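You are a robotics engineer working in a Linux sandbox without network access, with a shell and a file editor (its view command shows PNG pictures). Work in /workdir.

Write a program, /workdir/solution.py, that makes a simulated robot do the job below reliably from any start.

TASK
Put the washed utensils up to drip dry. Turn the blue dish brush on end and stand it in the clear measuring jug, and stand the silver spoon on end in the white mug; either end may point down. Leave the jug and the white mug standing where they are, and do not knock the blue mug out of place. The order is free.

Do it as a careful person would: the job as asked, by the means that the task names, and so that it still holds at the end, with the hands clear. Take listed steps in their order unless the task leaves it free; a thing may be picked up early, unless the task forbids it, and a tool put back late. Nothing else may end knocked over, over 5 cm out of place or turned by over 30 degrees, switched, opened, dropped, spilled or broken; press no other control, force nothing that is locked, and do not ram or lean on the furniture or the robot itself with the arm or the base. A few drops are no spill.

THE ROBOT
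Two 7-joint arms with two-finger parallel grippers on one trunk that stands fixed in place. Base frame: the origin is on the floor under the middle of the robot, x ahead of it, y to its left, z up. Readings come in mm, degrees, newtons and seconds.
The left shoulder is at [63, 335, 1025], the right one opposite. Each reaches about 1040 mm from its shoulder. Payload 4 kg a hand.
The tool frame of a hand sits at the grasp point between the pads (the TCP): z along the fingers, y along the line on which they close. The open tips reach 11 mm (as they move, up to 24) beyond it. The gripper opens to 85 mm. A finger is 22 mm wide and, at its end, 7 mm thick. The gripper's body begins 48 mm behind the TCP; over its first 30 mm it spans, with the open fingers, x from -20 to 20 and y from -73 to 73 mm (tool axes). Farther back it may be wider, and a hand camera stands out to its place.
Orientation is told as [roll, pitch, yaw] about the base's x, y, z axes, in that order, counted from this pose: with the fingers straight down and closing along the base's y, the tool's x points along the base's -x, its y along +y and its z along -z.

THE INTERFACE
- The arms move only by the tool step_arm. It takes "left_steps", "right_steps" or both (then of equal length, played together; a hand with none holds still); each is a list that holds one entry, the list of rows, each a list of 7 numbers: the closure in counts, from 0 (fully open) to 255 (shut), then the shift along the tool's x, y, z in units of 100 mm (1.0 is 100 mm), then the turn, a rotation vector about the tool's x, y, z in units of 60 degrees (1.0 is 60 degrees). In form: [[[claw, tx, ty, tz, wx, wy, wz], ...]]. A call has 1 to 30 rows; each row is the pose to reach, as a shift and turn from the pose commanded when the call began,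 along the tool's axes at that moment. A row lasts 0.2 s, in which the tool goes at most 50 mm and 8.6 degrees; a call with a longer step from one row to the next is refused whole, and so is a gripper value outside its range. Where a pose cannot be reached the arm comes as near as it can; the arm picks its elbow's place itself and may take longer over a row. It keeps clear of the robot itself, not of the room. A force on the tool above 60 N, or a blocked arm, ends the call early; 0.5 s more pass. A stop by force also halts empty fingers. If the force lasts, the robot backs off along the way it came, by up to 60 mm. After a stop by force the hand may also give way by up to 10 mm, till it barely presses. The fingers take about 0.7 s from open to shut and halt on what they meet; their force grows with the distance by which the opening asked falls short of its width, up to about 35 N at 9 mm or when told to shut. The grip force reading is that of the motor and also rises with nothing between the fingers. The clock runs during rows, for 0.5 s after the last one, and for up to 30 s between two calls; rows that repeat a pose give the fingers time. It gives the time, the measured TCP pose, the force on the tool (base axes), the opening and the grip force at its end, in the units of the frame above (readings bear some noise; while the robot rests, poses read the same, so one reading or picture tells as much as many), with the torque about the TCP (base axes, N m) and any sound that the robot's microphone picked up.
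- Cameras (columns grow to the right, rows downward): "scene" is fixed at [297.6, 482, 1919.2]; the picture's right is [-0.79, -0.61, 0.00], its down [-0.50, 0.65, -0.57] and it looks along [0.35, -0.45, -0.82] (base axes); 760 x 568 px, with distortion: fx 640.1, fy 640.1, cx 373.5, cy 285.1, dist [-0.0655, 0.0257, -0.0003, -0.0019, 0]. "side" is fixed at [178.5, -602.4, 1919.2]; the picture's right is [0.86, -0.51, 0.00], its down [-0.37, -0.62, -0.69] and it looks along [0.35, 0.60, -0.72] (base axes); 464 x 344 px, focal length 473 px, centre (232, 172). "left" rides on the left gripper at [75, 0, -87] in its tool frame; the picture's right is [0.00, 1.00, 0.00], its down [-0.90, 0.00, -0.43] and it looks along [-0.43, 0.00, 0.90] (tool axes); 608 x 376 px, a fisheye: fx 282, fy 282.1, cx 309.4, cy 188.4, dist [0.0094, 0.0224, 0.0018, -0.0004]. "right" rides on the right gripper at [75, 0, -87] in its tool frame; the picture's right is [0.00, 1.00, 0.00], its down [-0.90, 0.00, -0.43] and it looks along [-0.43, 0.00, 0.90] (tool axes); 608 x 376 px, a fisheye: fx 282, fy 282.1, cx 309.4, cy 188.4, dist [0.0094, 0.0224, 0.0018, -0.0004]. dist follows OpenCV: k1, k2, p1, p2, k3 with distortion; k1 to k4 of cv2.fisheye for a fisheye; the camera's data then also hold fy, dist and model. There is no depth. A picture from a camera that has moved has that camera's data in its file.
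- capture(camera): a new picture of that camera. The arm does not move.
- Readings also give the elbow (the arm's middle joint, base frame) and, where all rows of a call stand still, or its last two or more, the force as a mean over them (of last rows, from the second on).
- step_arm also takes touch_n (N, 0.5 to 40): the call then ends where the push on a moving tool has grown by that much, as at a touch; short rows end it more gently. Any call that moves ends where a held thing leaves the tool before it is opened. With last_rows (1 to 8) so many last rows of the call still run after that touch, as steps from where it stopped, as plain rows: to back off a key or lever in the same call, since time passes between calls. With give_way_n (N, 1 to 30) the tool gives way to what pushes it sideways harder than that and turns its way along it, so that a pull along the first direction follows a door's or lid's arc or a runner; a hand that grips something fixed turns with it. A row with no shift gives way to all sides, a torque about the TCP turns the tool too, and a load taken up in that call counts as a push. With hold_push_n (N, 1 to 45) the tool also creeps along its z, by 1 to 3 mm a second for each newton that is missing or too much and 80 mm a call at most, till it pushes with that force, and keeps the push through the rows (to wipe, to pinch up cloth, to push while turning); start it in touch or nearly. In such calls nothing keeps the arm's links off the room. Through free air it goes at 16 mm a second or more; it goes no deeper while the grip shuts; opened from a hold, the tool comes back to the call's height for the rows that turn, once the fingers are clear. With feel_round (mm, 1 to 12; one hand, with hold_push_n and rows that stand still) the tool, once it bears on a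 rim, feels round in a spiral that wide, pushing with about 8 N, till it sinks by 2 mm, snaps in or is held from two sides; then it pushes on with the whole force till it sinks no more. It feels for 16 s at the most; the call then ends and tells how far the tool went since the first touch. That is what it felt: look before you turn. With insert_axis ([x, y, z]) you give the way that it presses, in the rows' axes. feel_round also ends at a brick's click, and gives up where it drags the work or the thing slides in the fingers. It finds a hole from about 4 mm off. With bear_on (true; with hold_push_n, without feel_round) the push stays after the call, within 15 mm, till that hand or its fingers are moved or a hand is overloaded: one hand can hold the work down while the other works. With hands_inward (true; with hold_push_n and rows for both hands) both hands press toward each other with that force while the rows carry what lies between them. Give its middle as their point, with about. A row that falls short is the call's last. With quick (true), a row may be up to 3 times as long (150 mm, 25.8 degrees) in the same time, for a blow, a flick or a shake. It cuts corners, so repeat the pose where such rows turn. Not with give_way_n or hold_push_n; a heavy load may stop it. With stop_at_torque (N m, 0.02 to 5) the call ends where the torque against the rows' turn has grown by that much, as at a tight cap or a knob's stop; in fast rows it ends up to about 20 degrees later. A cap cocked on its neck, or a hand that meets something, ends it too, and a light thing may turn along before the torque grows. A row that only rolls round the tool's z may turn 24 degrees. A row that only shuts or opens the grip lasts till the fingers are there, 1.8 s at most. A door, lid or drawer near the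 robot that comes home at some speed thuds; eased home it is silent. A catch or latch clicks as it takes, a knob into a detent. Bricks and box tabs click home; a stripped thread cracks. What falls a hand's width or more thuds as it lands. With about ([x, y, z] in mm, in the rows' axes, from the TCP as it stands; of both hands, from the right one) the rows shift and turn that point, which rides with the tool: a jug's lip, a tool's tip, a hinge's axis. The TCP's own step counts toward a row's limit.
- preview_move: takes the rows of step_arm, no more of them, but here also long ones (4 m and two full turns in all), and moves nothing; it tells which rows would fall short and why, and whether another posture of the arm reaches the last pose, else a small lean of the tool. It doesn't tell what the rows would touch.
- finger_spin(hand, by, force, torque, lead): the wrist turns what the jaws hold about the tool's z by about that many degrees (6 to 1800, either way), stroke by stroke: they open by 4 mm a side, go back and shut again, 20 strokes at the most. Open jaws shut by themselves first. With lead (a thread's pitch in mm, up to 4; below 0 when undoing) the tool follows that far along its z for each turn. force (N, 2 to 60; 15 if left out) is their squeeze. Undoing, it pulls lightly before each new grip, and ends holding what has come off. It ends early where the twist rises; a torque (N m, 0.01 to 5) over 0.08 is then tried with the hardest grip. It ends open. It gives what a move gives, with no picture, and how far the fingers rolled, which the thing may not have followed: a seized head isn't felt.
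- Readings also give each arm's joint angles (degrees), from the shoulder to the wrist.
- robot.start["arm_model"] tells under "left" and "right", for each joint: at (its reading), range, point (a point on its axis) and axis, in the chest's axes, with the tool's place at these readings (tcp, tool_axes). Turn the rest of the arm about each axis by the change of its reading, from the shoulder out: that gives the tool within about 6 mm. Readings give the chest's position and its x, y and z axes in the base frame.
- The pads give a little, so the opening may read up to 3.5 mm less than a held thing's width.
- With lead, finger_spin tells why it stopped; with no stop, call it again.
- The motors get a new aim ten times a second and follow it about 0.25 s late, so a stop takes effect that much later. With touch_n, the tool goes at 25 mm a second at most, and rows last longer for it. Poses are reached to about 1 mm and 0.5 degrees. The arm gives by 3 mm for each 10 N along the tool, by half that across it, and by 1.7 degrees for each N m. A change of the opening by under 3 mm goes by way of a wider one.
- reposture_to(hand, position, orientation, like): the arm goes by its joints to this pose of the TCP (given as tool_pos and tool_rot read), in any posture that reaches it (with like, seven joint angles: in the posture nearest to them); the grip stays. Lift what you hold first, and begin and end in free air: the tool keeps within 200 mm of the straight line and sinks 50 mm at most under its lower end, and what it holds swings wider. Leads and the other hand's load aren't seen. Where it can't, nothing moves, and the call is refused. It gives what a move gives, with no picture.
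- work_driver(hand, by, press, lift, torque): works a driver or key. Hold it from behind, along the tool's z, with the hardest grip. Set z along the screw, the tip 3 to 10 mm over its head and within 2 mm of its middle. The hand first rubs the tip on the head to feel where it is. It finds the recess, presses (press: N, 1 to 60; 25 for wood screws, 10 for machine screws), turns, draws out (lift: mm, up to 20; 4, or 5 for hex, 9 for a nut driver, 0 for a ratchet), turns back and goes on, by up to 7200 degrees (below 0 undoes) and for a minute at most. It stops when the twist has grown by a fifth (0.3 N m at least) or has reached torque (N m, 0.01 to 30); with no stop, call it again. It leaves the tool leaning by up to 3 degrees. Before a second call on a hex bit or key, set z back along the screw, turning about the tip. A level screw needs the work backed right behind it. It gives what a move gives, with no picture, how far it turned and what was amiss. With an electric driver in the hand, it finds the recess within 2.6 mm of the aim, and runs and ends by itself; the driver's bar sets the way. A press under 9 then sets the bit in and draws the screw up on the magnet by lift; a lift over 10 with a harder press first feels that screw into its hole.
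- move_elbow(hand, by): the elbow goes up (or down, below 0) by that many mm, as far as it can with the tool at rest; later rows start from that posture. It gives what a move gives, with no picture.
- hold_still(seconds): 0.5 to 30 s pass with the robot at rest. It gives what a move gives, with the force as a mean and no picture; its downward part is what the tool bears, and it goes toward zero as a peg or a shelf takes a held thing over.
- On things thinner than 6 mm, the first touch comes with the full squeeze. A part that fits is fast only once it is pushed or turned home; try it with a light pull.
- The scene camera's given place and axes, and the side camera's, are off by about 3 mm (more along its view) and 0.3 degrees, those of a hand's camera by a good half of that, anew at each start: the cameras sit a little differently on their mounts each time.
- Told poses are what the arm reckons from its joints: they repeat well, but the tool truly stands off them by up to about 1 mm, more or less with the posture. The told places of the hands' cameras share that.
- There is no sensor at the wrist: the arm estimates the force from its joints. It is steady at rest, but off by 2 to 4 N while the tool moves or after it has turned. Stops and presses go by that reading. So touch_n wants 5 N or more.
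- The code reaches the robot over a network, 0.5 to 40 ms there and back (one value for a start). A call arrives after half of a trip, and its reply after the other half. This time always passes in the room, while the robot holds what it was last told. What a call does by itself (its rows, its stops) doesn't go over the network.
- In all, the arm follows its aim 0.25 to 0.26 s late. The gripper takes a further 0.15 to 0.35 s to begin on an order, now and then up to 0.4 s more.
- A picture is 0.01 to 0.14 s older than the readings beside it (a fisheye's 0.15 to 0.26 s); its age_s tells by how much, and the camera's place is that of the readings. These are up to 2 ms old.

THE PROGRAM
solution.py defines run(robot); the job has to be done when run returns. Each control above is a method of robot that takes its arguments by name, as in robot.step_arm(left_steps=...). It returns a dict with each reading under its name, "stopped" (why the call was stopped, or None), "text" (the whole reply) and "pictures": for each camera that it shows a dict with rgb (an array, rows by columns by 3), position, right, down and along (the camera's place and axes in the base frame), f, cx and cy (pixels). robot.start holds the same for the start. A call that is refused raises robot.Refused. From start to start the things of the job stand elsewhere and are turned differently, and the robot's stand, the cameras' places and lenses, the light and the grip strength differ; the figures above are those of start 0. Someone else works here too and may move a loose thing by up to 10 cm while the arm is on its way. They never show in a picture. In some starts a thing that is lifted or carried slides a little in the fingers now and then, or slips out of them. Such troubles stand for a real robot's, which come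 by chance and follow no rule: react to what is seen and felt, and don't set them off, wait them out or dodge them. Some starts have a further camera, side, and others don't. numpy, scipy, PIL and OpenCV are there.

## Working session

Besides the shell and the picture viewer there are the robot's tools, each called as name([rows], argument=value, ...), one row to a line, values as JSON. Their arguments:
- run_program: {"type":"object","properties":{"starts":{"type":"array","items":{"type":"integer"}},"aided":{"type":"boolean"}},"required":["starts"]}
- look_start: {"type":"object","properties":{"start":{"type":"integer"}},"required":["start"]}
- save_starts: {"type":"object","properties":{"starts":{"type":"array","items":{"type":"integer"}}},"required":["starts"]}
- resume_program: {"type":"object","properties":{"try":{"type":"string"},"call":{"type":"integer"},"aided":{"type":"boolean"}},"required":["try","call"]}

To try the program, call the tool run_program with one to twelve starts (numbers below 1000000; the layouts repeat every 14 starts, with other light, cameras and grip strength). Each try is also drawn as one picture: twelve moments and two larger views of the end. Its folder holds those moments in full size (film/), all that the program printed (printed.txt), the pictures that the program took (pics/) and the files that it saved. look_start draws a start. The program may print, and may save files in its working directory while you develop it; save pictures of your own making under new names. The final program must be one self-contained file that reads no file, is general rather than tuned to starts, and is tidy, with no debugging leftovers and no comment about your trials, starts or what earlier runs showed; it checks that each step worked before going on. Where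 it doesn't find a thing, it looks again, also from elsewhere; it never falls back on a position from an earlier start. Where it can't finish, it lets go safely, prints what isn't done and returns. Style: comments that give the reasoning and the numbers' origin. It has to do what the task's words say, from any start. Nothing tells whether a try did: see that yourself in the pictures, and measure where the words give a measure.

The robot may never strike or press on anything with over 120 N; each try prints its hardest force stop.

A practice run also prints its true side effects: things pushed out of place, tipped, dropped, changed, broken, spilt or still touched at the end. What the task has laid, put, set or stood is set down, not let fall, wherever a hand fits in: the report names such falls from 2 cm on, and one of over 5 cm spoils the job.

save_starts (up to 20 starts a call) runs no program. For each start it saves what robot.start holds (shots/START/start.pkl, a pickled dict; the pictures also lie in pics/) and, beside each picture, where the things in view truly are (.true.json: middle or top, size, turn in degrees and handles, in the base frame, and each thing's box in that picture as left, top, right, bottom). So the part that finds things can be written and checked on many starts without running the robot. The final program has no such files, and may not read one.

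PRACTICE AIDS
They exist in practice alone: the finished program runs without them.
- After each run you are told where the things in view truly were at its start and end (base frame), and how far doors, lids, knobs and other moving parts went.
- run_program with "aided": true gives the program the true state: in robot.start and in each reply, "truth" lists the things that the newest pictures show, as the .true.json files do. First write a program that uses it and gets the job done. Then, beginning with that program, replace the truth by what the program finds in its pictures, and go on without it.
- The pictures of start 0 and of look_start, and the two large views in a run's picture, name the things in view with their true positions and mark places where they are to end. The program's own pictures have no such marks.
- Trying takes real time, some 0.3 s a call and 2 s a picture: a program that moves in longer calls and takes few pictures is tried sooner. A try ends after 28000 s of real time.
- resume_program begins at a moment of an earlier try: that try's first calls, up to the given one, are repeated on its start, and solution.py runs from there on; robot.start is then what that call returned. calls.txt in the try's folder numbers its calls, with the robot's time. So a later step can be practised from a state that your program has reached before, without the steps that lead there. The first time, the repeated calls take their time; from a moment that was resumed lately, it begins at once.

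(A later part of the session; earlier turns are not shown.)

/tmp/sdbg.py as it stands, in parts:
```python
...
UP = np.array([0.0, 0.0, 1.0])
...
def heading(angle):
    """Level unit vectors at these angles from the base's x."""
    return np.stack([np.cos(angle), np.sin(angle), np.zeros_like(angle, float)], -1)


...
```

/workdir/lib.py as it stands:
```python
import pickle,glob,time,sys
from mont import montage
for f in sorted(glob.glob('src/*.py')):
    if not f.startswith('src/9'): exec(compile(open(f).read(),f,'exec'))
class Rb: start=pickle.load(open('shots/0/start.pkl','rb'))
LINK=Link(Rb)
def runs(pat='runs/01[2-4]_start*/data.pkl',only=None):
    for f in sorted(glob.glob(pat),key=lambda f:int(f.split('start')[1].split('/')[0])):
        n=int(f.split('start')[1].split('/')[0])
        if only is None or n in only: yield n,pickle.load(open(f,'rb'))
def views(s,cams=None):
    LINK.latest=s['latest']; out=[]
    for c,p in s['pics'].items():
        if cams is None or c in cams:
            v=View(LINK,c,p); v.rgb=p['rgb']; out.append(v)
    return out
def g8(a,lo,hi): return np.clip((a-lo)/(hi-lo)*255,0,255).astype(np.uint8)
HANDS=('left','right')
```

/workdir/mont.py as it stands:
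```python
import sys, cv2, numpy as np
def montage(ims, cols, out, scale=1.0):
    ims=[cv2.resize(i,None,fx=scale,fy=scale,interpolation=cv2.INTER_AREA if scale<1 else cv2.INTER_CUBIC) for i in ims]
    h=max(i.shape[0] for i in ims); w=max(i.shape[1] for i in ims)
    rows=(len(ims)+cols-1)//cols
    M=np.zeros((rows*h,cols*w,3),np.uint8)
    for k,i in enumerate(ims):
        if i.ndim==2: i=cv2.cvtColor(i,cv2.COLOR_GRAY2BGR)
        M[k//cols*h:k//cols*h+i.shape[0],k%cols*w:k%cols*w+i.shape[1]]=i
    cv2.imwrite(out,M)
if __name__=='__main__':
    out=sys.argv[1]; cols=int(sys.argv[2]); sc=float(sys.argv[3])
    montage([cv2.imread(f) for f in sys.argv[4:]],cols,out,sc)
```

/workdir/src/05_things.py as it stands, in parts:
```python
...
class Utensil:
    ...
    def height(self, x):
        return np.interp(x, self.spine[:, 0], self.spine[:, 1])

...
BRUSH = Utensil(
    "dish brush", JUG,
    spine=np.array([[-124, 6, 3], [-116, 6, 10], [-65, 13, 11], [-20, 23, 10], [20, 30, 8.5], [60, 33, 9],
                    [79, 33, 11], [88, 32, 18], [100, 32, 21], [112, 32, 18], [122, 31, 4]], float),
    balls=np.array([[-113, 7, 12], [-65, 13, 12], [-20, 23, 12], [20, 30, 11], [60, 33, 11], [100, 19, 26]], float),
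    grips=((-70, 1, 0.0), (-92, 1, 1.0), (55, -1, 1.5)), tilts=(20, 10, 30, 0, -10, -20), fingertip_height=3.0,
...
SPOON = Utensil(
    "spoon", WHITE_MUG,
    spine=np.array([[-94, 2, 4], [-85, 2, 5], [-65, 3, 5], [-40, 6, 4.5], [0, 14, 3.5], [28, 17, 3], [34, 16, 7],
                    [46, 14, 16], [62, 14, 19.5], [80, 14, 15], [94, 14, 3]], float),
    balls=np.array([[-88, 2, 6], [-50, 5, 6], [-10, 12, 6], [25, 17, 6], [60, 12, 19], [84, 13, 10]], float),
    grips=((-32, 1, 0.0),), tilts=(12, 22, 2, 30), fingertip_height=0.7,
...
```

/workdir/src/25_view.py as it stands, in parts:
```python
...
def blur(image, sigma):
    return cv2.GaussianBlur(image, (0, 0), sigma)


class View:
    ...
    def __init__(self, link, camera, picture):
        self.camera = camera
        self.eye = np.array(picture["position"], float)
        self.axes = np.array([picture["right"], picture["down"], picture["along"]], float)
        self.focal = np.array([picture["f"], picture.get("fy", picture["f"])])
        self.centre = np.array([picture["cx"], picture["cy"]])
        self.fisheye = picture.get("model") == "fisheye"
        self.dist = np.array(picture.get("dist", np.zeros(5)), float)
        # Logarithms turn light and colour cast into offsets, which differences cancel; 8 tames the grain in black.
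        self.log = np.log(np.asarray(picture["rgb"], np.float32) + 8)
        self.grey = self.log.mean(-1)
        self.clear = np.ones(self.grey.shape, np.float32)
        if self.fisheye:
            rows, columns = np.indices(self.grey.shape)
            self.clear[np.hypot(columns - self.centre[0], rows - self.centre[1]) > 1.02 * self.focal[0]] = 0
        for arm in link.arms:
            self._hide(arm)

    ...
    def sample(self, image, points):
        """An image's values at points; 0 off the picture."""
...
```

View /workdir/v/a.png

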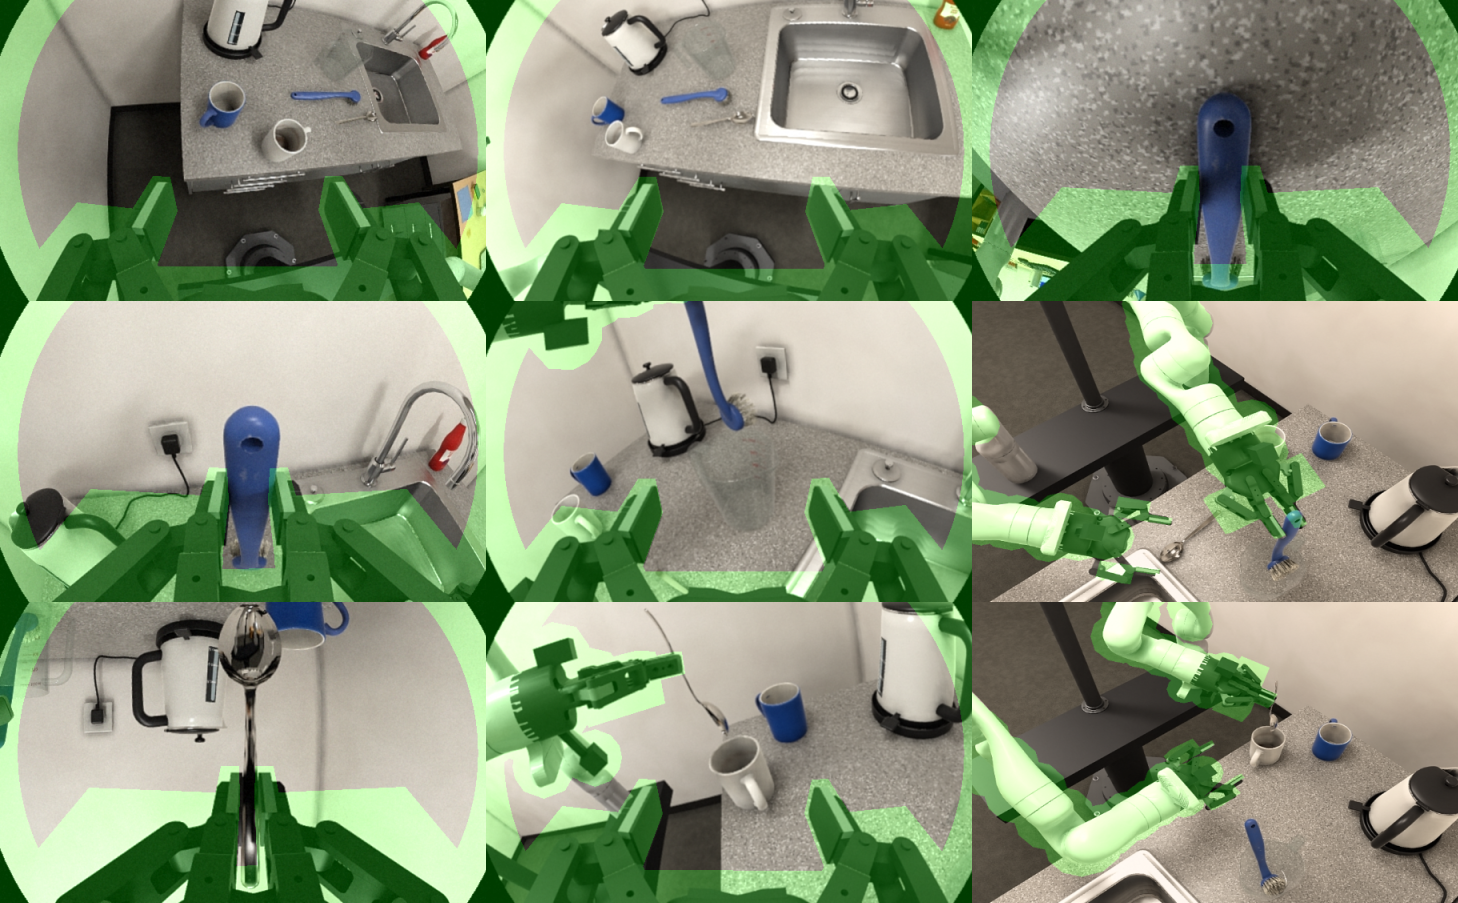

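```bash
cd /workdir && sed -i 's/> 1.02 \* self.focal/> 1.1 * self.focal/' src/25_view.py && cat > e1.py <<'E'
from lib import *
import itertools
def grid(mid,half,pitch,z):
    a=np.arange(-half,half+1,pitch,dtype=np.float32)
    X,Y=np.meshgrid(mid[0]+a,mid[1]+a,indexing='ij'); return np.stack([X,Y,np.full_like(X,z)],-1)
def grain(v,P,s1=0.8,s2=3):
    g=v.sample(v.grey,P); c=v.sample(v.clear,P)>.99
    d=blur(g,s1)-blur(g,s2); return d/np.sqrt(blur(d*d,4)+1e-5)*c,c
ims=[]
for n,d in runs():
    t0=time.time(); V=[v for s in d[:5] if s['tag'] in('park','survey') for v in views(s)]
    mid=np.mean([t['centre'] for k,t in d[0]['truth'].items() if k in('spoon','dish brush','white mug','measuring jug')],0)
    zs=np.arange(860,961,2.5); sc=[]
    for z in zs:
        P=grid(mid,200,2,z); G=[grain(v,P,1.2,4)[0] for v in V]; S=sum(G); sc.append((S*S-sum(g*g for g in G)).mean()/len(V)/(len(V)-1))
    sc=np.array(sc); i=sc.argmax(); print(n,len(V),zs[i],sc[i].round(3),np.sort(sc[np.abs(zs-zs[i])>12])[-1].round(3),'%.1f'%(time.time()-t0))
    P=grid(mid,560,2,zs[i]); G=[grain(v,P,.8,3) for v in V]; num=0; 
    C=[]
    for (a,ca),(b,cb) in itertools.combinations(G,2):
        C.append(np.max([cv2.blur(a*np.roll(b,(i,j),(0,1)),(17,17)) for i in(-2,-1,0,1,2) for j in(-2,-1,0,1,2)],0))
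    C=np.sort(C,0); ims.append(g8(C[-2],.2,.8)[::-1,::-1])
montage(ims,6,'v/a.png',.55)
E
python3 e1.py
```

```text
1 6 912.5 0.354 0.16 1.0
5 6 907.5 0.315 0.135 0.9
14 6 915.0 0.299 0.128 0.8
16 6 912.5 0.381 0.147 0.9
17 6 910.0 0.475 0.167 0.9
18 6 912.5 0.264 0.101 0.9
20 6 910.0 0.435 0.177 0.9
21 6 912.5 0.461 0.167 1.0
22 6 912.5 0.319 0.135 0.9
23 6 920.0 0.384 0.154 1.1
24 6 912.5 0.465 0.173 1.2
25 6 912.5 0.38 0.149 1.1
26 6 915.0 0.287 0.11 1.3
27 6 912.5 0.418 0.187 0.9
29 6 917.5 0.258 0.14 0.9
33 6 915.0 0.362 0.164 0.9
```

View /workdir/v/a.png

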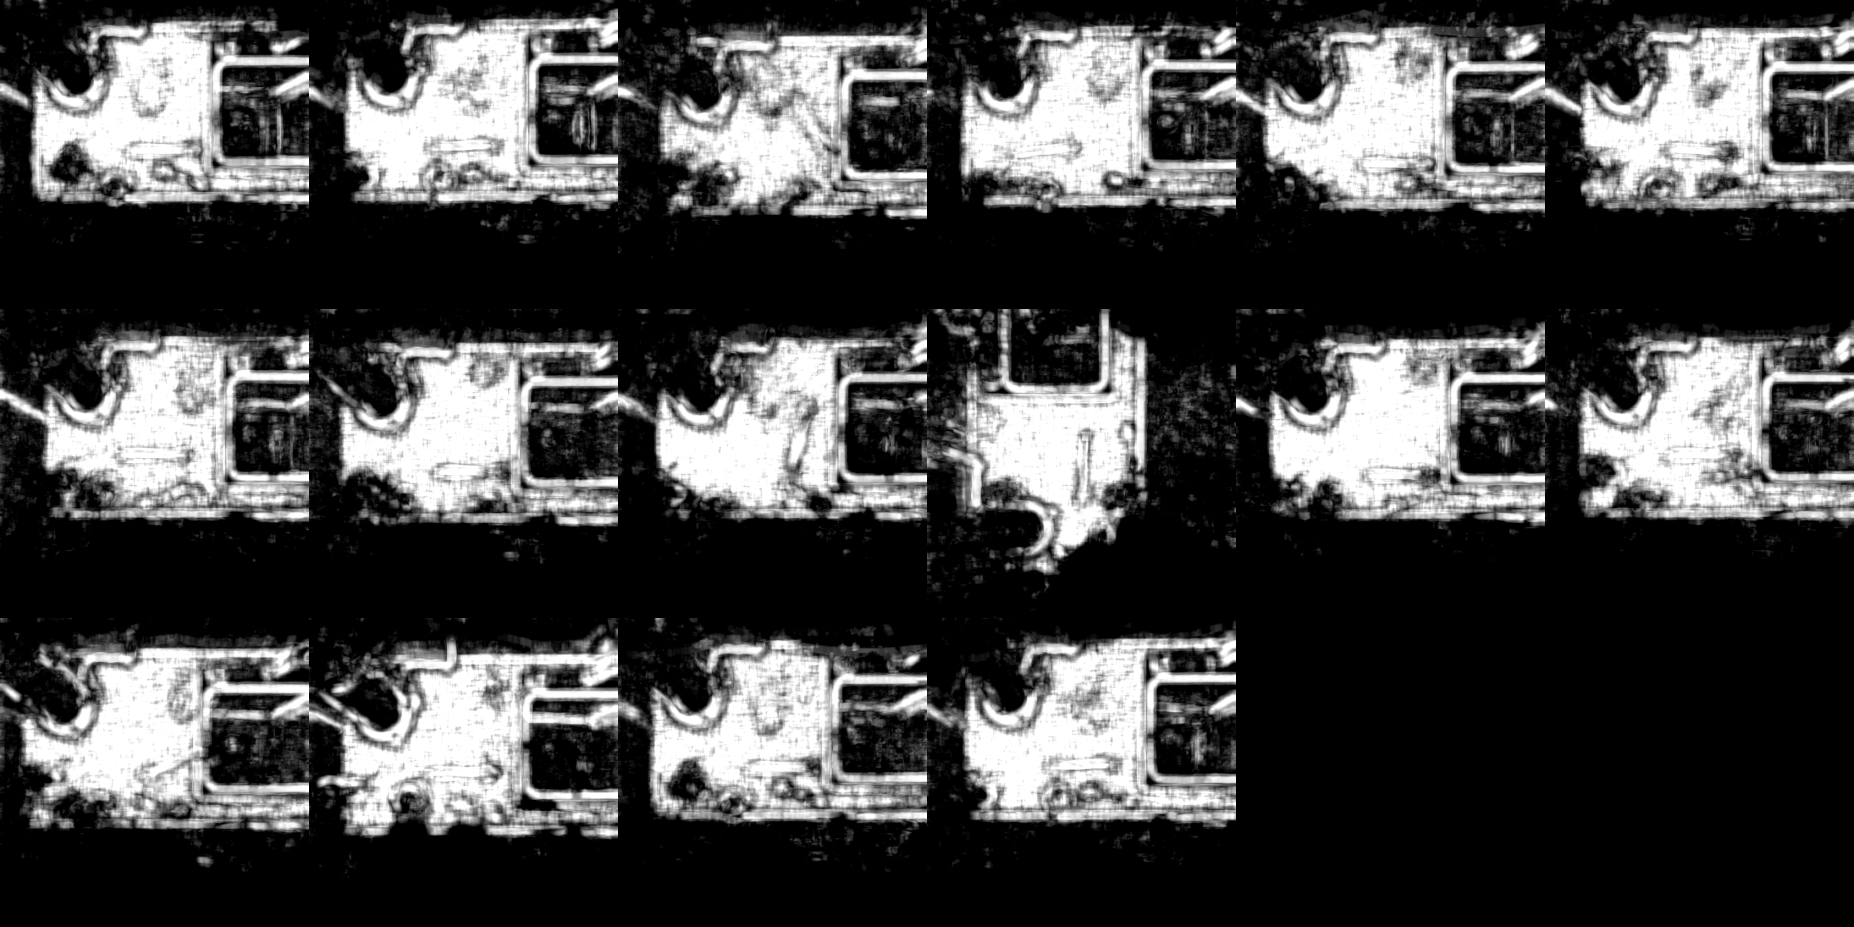

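```bash
cd /workdir && cat > e2.py <<'E'
from lib import *
ims=[]
for n,d in runs(only=[5,18,23,26,29]):
    s=[s for s in d if s['tag']=='survey'][1]; v=views(s)[0]
    L=blur(v.log,1.0); grey=np.median(L[v.clear>0][::7]-L[v.clear>0][::7].mean(-1,keepdims=True),0); 
    blue=(L[...,2]-L[...,0])-(grey[2]-grey[0])
    L=blur(v.log,1.5); t=L@np.float32([-.7,1,-.3]); t-=np.median(t[v.clear>0])
    fine=blur(v.grey,.7)-blur(v.grey,1.6)
    gx,gy=np.gradient(fine); a,b,c=blur(gx*gx,2),blur(gx*gy,2),blur(gy*gy,2)
    small=np.sqrt(np.maximum(0,(a+c)/2-np.sqrt((a-c)**2/4+b*b)))
    ims+= [v.rgb[...,::-1],g8(t,-.02,.05),g8(np.log(small+1e-4),np.log(.001),np.log(.02))]
    print(n,np.percentile(blue,[1,50,97,99,99.5,99.9]).round(2))
montage(ims,3,'v/a.png',1)
E
python3 e2.py
```

```text
5 [-0.1   0.    0.08  0.4   0.66  0.76]
18 [-0.13 -0.    0.07  0.37  0.64  0.75]
23 [-0.28 -0.    0.16  0.49  0.66  0.77]
26 [-0.1   0.    0.07  0.47  0.71  1.02]
29 [-0.12  0.    0.08  0.53  0.67  0.91]
```

View /workdir/v/a.png

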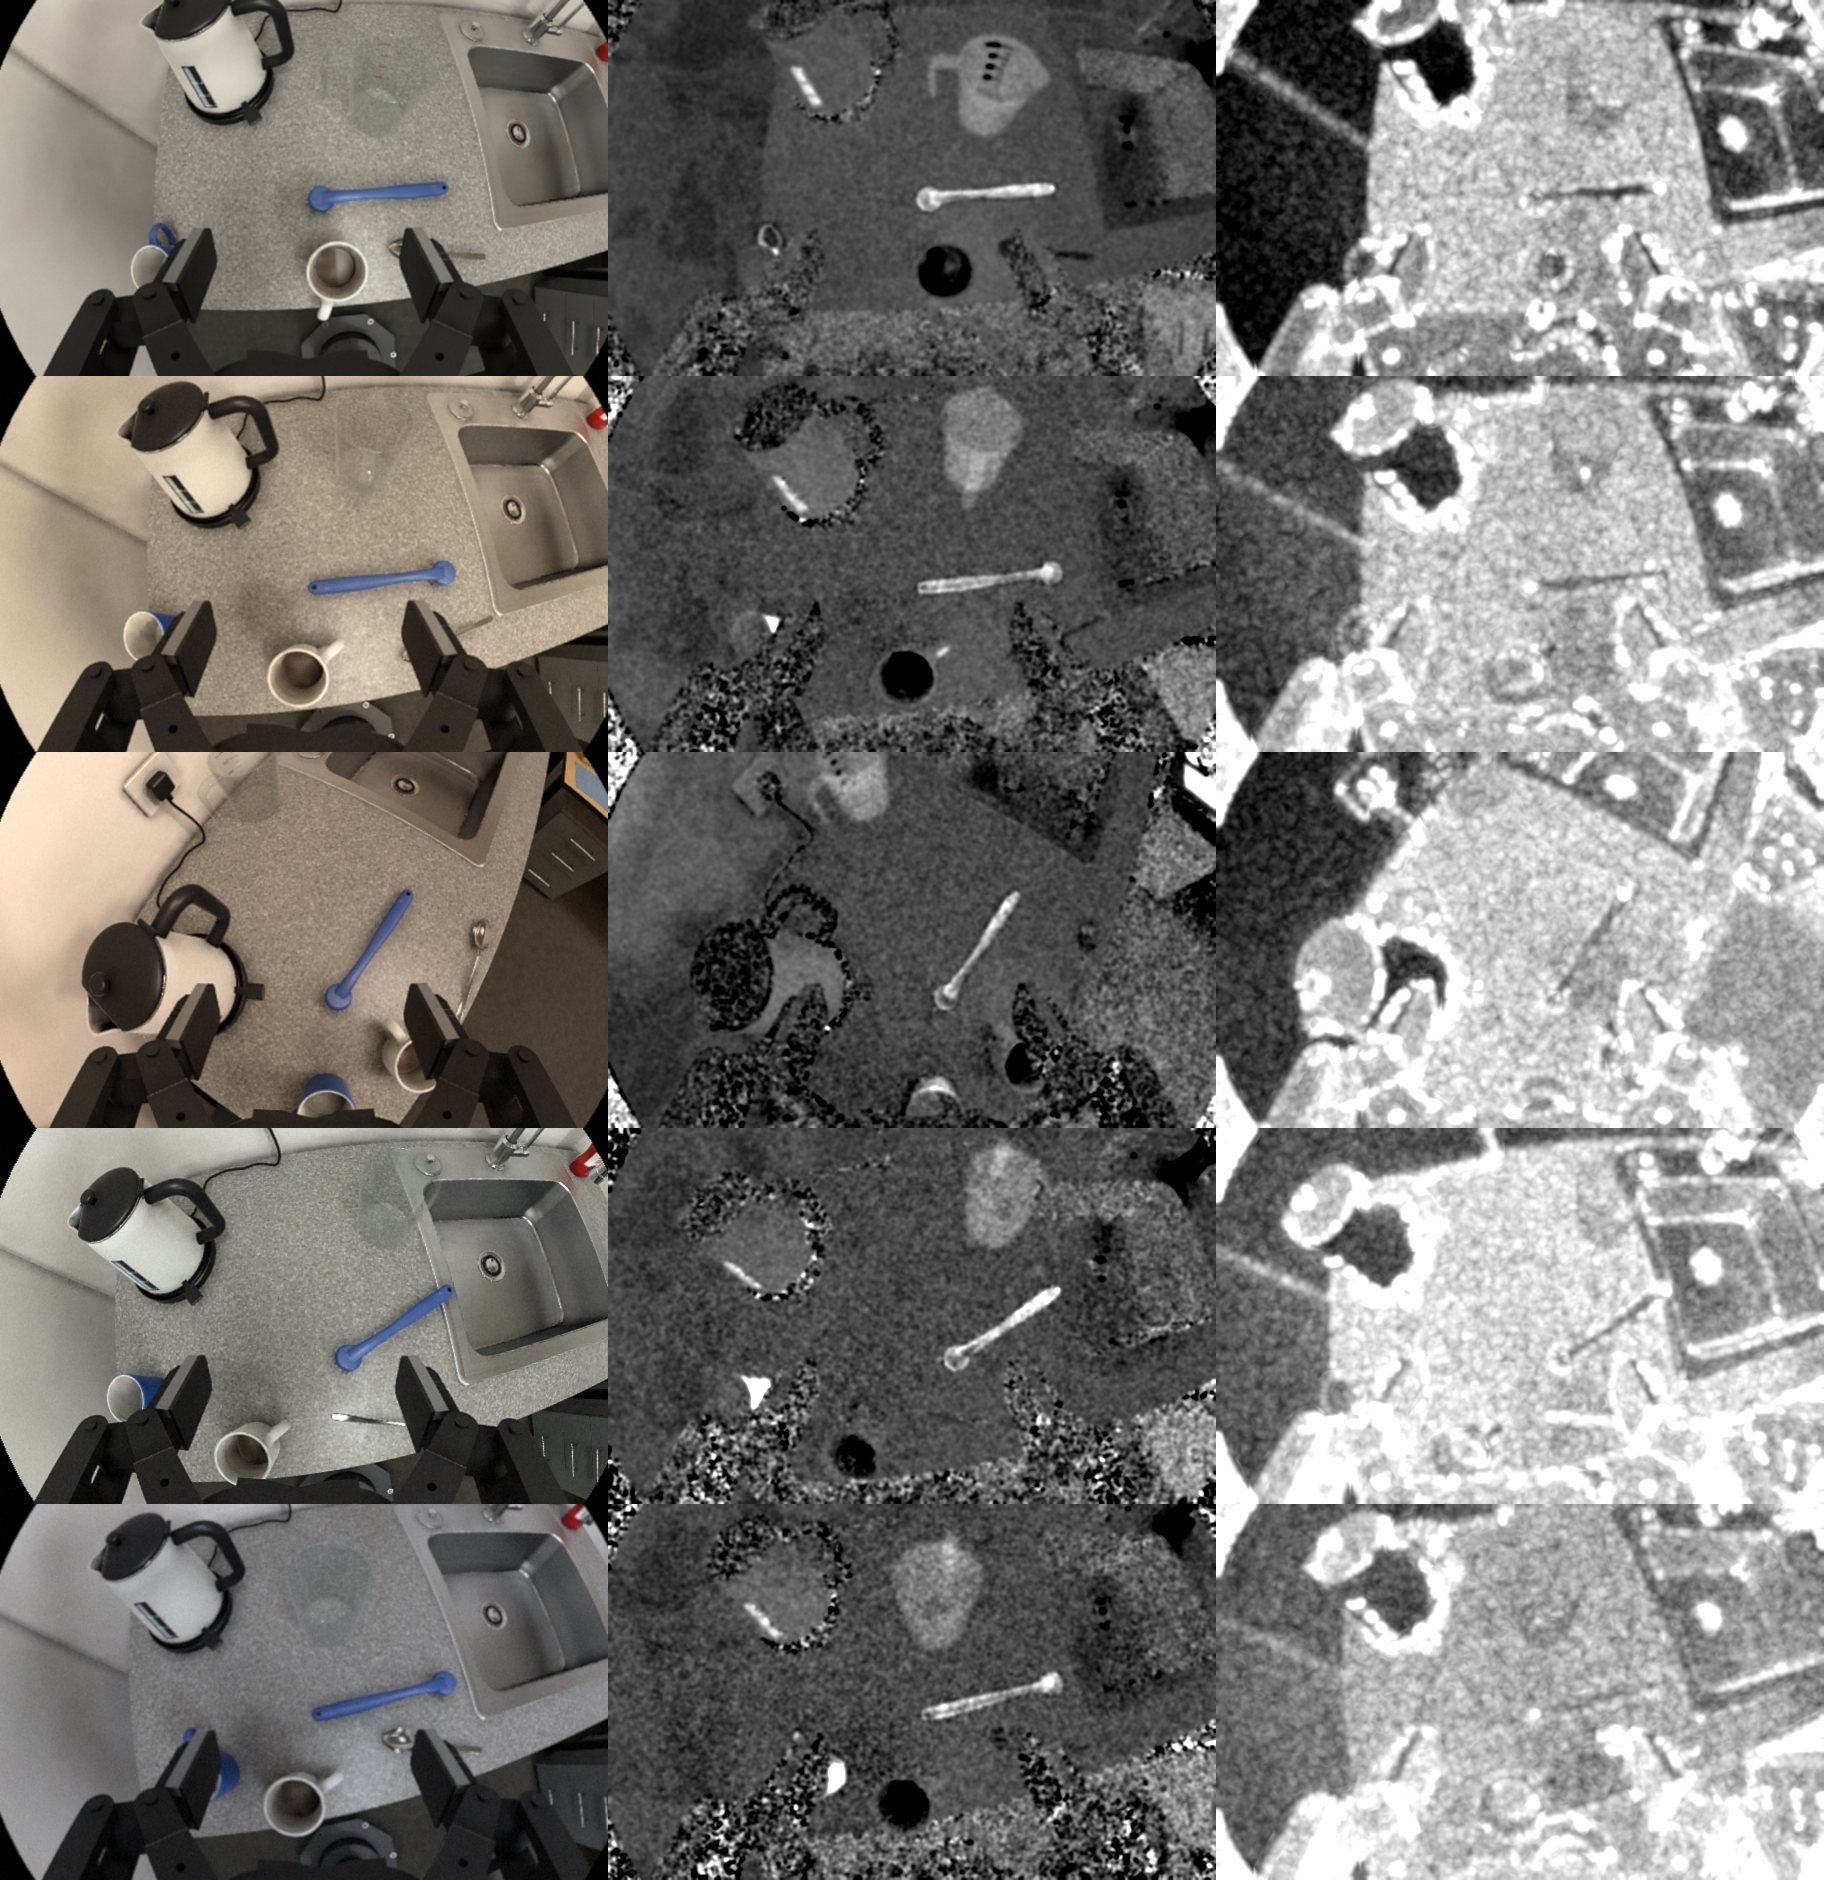

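```bash
cd /workdir && cat > e3.py <<'E'
from lib import *
# side views of held utensils, resampled into the utensil's own x-z plane, and top views into its x-y plane
ims=[]
for u,rng,zr in((BRUSH,135,(-15,55)),(SPOON,105,(-15,35))):
  k=0
  for n,d in runs(only=[5,17,18,21,23,26,29,27,16]):
    for s in d:
        if s['tag']=='poise '+u.name and k<3:
            t=s['truth'][u.name]; v=views(s,HANDS)[0]; h=heading(np.radians(t['yaw'])); c=np.array([*t['centre'][:2],910.])
            X,Y=np.meshgrid(np.arange(-rng,rng,.2),np.arange(30,-30,-.2)); P=c+X[...,None]*h+Y[...,None]*np.cross(UP,h)+u.height(X)[...,None]*UP
            im=v.sample(v.rgb,P)[...,::-1].copy()
            for x,z,w in u.spine:
                for sg in(1,-1): cv2.circle(im,(int((x+rng)*5),int((30+sg*w)*5)),2,(0,0,255),-1)
            ims.append(im); k+=1
montage(ims,1,'v/a.png',1)
E
python3 e3.py
```

```text
(no output)
```

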